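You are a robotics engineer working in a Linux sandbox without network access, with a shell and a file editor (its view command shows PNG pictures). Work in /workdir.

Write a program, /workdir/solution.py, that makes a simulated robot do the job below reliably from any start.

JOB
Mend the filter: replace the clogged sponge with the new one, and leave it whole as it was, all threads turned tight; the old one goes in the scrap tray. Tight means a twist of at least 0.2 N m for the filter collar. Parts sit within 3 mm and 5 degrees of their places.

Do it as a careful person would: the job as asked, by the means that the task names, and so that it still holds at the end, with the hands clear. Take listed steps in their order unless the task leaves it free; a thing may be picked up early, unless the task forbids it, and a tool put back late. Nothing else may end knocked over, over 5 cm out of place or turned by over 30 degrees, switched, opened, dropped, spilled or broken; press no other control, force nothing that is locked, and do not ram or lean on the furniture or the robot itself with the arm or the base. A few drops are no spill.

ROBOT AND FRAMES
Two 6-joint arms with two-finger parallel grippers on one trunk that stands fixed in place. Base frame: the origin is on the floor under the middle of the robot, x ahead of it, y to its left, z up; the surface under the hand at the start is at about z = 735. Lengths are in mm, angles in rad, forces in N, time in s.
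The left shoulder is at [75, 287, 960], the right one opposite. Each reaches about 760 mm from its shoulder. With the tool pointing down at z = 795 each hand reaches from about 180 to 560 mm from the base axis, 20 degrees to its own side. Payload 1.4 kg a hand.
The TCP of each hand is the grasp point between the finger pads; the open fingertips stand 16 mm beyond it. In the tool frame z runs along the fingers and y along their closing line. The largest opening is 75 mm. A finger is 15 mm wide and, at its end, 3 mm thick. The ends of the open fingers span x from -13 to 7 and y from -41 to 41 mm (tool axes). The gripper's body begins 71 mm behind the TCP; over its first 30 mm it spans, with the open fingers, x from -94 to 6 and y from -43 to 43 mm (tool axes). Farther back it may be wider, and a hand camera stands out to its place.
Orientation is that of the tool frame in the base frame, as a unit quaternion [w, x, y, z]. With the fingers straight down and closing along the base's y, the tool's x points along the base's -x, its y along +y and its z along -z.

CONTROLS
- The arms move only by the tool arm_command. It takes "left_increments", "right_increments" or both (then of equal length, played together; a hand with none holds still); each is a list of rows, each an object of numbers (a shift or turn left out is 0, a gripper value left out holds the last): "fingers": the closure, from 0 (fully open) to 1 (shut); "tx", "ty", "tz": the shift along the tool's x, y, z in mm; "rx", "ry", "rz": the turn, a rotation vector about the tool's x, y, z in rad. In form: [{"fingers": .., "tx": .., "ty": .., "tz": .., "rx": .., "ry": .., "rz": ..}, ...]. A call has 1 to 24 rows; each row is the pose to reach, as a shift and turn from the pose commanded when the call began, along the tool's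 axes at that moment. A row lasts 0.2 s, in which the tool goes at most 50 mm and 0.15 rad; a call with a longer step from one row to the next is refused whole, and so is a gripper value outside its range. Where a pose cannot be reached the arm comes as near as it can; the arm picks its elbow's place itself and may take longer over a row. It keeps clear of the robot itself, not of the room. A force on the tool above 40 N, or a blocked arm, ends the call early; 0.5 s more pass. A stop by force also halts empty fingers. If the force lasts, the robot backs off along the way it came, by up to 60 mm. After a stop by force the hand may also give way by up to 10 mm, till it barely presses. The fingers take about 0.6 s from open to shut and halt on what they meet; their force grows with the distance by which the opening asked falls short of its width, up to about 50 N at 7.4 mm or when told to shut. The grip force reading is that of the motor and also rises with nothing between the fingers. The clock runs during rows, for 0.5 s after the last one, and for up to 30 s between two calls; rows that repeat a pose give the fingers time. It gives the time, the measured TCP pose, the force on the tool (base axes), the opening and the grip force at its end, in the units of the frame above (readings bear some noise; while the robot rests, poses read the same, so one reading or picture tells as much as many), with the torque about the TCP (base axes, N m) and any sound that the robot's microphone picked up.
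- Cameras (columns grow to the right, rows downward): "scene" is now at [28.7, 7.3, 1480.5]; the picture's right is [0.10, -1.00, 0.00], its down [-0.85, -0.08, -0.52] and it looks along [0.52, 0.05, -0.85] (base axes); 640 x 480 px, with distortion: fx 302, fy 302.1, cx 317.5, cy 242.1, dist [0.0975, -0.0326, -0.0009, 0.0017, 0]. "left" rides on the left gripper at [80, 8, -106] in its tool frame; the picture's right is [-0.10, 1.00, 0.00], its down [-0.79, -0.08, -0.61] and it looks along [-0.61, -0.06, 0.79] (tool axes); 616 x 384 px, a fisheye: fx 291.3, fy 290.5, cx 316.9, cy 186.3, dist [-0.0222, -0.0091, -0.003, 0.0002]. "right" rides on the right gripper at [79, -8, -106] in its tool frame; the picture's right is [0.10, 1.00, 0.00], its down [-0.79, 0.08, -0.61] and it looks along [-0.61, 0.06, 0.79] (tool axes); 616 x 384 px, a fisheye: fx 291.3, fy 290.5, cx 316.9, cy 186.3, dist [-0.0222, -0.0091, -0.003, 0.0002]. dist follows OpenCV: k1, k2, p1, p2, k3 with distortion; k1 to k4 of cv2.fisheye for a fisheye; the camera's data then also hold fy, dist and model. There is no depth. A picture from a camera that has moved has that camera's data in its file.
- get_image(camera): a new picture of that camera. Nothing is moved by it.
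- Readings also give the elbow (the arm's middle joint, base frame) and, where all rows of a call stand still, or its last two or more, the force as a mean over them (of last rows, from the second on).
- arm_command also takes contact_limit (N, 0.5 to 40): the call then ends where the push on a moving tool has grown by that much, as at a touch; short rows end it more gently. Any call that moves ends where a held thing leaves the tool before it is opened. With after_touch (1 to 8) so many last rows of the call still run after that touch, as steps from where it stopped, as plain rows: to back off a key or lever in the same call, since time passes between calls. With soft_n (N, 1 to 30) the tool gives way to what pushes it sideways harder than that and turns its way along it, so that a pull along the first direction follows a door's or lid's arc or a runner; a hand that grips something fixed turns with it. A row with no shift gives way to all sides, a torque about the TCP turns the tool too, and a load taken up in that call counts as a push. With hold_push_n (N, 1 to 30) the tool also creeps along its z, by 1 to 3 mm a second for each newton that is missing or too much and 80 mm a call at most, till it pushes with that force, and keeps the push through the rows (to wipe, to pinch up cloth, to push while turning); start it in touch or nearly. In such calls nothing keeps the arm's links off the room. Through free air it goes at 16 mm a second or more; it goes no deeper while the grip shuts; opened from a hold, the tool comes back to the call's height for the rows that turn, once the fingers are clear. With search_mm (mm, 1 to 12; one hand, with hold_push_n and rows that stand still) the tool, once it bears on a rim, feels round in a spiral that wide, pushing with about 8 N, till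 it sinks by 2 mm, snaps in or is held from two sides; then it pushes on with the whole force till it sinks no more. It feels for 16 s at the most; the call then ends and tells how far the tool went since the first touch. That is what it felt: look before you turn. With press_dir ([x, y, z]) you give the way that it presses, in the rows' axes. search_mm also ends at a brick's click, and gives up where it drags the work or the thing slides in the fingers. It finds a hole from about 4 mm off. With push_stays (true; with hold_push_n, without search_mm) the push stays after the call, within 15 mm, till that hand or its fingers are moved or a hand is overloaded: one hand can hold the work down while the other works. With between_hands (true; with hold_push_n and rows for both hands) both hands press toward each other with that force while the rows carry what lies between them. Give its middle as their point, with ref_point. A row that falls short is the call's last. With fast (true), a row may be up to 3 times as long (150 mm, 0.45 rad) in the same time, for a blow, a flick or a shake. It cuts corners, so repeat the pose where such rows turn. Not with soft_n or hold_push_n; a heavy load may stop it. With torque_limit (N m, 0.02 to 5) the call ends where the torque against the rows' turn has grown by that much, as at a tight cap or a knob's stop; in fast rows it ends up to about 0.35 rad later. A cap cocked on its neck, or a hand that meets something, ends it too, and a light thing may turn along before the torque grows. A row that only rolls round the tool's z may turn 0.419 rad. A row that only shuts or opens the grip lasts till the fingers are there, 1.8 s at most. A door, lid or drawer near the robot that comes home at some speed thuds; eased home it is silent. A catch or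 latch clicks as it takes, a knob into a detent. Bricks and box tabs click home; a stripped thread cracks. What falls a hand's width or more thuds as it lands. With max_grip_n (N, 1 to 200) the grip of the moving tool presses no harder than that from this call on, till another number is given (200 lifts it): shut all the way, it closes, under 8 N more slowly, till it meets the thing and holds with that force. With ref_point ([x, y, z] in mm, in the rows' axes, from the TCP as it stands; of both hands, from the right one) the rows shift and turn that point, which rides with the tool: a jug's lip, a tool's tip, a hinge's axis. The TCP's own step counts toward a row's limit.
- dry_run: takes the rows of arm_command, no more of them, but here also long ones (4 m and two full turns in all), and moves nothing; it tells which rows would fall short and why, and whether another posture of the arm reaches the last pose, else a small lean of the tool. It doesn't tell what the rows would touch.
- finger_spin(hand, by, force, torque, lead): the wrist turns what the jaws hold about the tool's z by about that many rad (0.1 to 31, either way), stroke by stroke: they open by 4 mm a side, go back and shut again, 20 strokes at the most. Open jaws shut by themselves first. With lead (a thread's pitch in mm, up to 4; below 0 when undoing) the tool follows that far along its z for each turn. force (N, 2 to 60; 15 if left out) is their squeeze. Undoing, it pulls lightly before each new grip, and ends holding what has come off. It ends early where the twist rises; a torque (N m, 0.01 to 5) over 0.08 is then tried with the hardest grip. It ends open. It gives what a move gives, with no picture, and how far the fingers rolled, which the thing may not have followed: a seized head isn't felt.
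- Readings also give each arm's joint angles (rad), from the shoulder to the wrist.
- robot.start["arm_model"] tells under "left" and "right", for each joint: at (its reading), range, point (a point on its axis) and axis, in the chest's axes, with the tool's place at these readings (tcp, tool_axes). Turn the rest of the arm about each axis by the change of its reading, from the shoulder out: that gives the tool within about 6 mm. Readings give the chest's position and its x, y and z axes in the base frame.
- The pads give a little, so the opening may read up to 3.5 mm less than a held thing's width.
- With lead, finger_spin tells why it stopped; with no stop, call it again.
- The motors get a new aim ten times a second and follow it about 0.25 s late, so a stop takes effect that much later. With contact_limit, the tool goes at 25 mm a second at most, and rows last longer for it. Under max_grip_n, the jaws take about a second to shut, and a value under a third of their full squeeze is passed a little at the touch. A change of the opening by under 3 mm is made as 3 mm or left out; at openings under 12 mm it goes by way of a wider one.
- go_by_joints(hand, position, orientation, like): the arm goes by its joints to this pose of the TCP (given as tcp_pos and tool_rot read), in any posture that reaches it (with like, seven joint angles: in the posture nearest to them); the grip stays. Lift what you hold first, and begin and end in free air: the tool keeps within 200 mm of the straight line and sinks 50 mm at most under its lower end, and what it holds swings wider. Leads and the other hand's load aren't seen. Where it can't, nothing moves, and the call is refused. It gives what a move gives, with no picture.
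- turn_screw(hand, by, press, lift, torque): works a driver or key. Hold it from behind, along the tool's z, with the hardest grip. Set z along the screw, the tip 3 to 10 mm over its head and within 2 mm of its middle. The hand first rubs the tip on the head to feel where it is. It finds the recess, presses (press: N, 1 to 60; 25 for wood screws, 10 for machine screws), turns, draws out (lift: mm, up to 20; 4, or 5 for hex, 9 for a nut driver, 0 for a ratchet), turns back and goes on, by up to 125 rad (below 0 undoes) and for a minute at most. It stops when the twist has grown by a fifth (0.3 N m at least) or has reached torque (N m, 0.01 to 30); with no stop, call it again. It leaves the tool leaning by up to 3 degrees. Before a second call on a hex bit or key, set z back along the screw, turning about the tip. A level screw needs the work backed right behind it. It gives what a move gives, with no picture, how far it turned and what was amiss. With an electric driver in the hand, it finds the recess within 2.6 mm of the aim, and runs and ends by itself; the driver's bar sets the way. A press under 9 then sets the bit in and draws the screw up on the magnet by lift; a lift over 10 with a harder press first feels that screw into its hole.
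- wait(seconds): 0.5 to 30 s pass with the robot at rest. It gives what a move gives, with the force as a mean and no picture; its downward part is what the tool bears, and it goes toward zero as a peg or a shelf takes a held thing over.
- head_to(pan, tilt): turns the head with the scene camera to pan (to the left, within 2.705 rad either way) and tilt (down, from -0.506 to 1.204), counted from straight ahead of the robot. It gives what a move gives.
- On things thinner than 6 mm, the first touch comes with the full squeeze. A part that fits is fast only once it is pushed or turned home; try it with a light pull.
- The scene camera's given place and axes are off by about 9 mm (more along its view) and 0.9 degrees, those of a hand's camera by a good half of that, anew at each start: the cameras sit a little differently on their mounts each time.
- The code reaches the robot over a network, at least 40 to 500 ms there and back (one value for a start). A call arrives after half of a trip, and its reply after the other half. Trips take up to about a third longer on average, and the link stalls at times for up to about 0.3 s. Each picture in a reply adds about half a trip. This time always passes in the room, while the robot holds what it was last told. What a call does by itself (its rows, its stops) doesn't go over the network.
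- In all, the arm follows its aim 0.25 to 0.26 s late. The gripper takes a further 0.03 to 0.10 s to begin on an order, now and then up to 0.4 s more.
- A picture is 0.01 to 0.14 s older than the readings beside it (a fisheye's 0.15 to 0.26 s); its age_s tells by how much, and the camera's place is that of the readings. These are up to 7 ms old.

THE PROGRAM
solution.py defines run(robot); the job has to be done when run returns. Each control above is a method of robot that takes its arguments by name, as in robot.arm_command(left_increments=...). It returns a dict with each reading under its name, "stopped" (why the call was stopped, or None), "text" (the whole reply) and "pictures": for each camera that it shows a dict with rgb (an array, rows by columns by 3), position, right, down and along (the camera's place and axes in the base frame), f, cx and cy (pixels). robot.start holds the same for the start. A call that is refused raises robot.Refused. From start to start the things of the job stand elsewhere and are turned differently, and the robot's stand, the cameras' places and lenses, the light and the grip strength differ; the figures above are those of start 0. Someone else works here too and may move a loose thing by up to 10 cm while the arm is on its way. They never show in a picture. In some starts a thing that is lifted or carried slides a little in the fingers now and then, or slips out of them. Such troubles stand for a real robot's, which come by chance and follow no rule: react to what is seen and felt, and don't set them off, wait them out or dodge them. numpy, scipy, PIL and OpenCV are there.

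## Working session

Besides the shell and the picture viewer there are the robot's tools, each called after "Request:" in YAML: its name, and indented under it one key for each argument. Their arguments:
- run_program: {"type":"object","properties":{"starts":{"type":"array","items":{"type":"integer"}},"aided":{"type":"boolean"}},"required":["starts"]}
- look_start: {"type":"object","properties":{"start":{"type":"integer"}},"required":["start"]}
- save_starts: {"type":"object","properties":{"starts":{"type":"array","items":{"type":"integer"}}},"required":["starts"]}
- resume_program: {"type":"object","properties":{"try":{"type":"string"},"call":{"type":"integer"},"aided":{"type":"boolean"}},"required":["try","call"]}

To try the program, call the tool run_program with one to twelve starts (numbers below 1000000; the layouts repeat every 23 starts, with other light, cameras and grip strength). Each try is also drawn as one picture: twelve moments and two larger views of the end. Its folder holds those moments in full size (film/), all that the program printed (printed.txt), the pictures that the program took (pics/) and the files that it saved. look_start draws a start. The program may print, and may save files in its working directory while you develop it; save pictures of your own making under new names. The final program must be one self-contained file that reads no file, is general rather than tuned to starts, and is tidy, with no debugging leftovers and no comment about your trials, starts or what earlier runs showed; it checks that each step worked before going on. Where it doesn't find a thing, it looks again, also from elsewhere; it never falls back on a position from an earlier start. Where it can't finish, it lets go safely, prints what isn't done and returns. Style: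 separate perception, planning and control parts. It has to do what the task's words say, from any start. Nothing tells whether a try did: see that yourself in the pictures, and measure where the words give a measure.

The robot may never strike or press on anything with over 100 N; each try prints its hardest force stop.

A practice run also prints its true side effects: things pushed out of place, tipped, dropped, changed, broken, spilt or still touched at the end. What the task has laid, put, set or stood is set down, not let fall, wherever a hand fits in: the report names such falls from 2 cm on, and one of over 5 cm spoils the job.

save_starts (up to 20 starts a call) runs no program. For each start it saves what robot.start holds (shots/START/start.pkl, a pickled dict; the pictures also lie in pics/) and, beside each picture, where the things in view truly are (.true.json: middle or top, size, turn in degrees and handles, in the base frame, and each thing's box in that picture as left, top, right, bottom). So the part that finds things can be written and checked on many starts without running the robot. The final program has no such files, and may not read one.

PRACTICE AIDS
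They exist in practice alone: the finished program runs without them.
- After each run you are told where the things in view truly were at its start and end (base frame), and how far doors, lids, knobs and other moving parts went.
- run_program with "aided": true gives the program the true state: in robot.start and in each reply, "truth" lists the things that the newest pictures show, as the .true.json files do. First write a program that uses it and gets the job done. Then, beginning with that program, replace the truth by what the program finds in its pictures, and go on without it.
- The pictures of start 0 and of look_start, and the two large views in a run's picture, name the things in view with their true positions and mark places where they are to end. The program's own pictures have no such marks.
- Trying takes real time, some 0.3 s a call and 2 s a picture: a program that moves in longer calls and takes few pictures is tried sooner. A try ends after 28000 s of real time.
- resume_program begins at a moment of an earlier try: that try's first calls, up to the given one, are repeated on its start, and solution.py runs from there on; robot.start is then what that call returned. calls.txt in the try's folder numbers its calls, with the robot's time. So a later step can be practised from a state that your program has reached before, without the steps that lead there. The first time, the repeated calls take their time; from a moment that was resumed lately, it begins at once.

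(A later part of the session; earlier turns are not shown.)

View /workdir/tmp/m1.png

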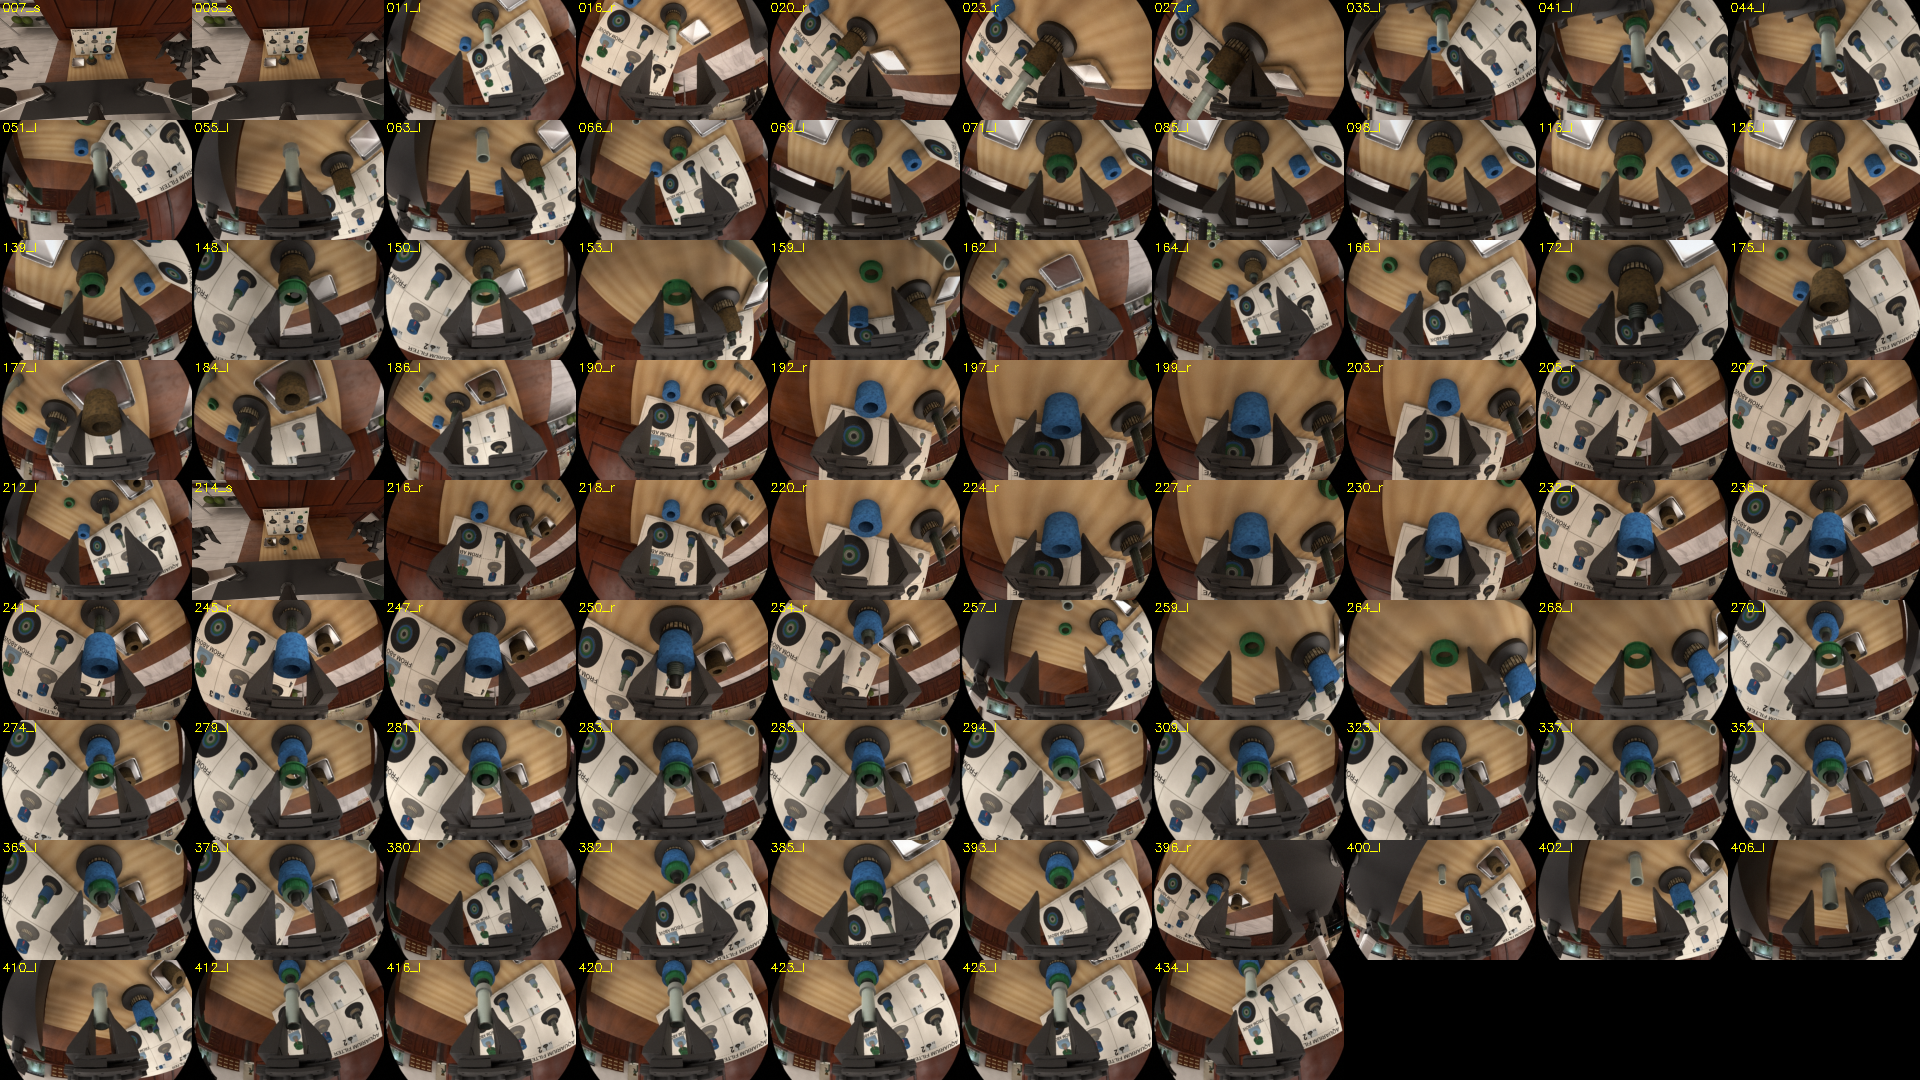

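View /workdir/tmp/m2.png

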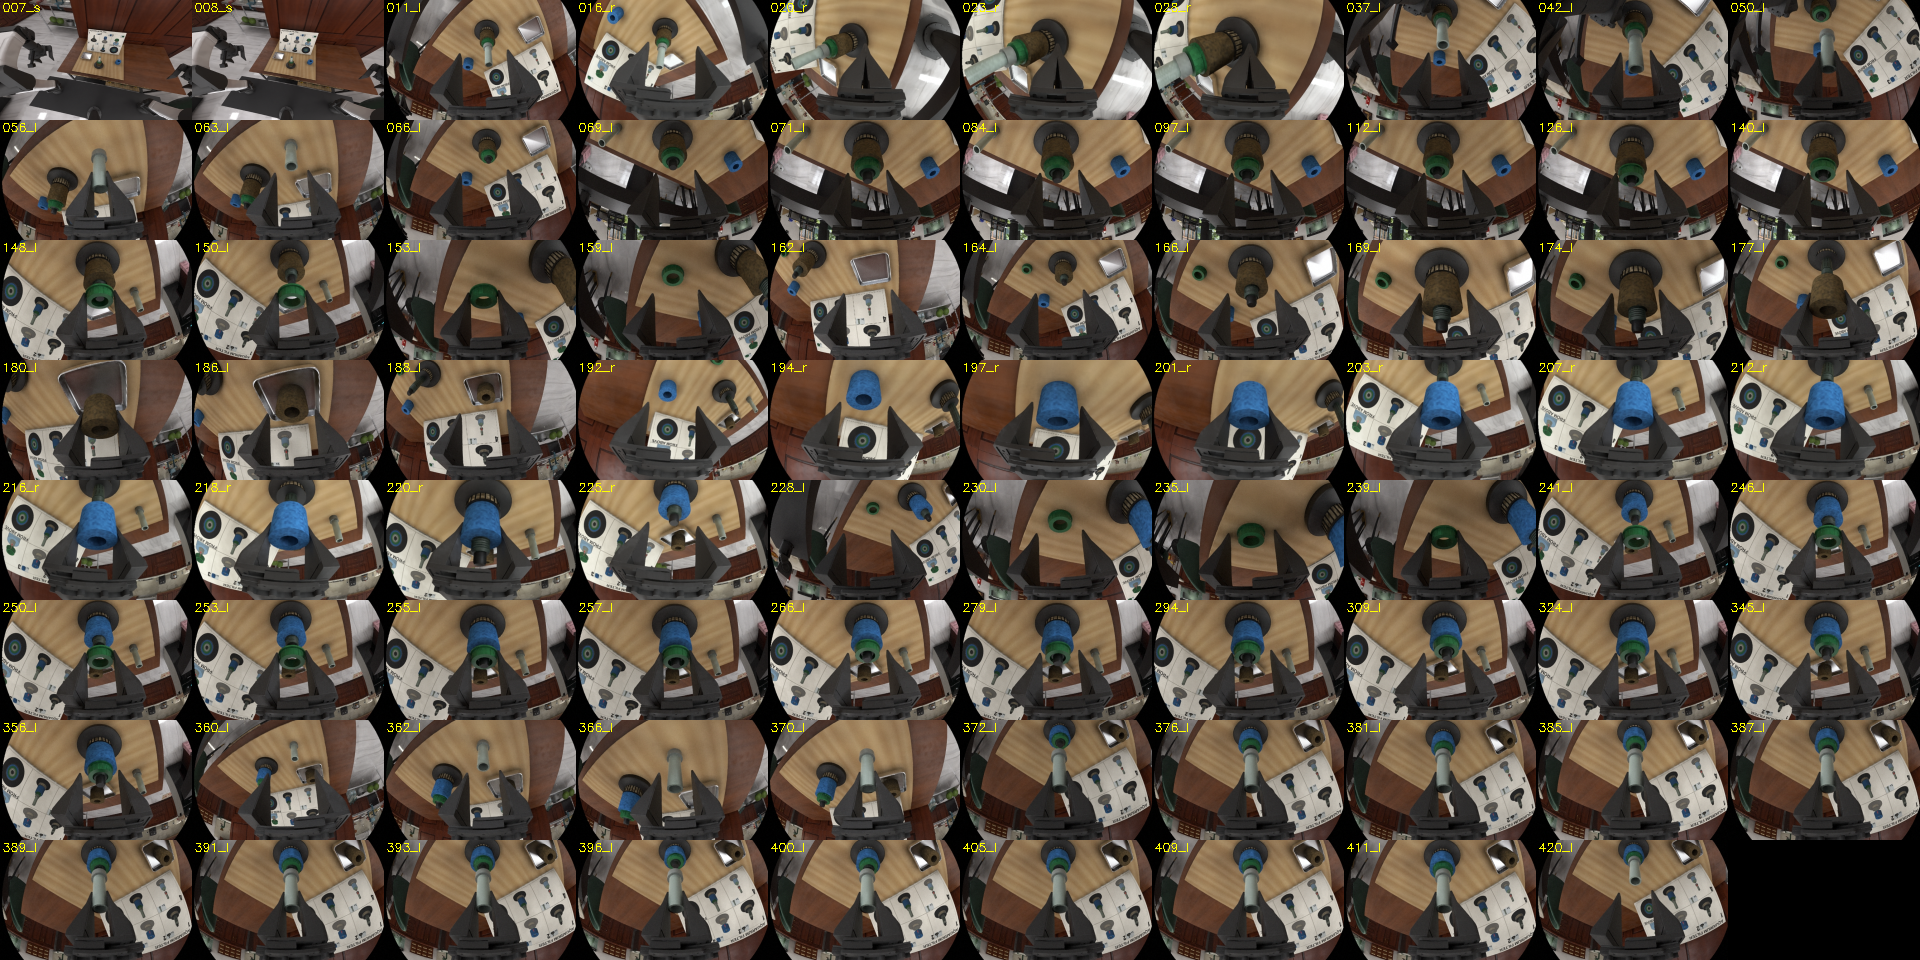

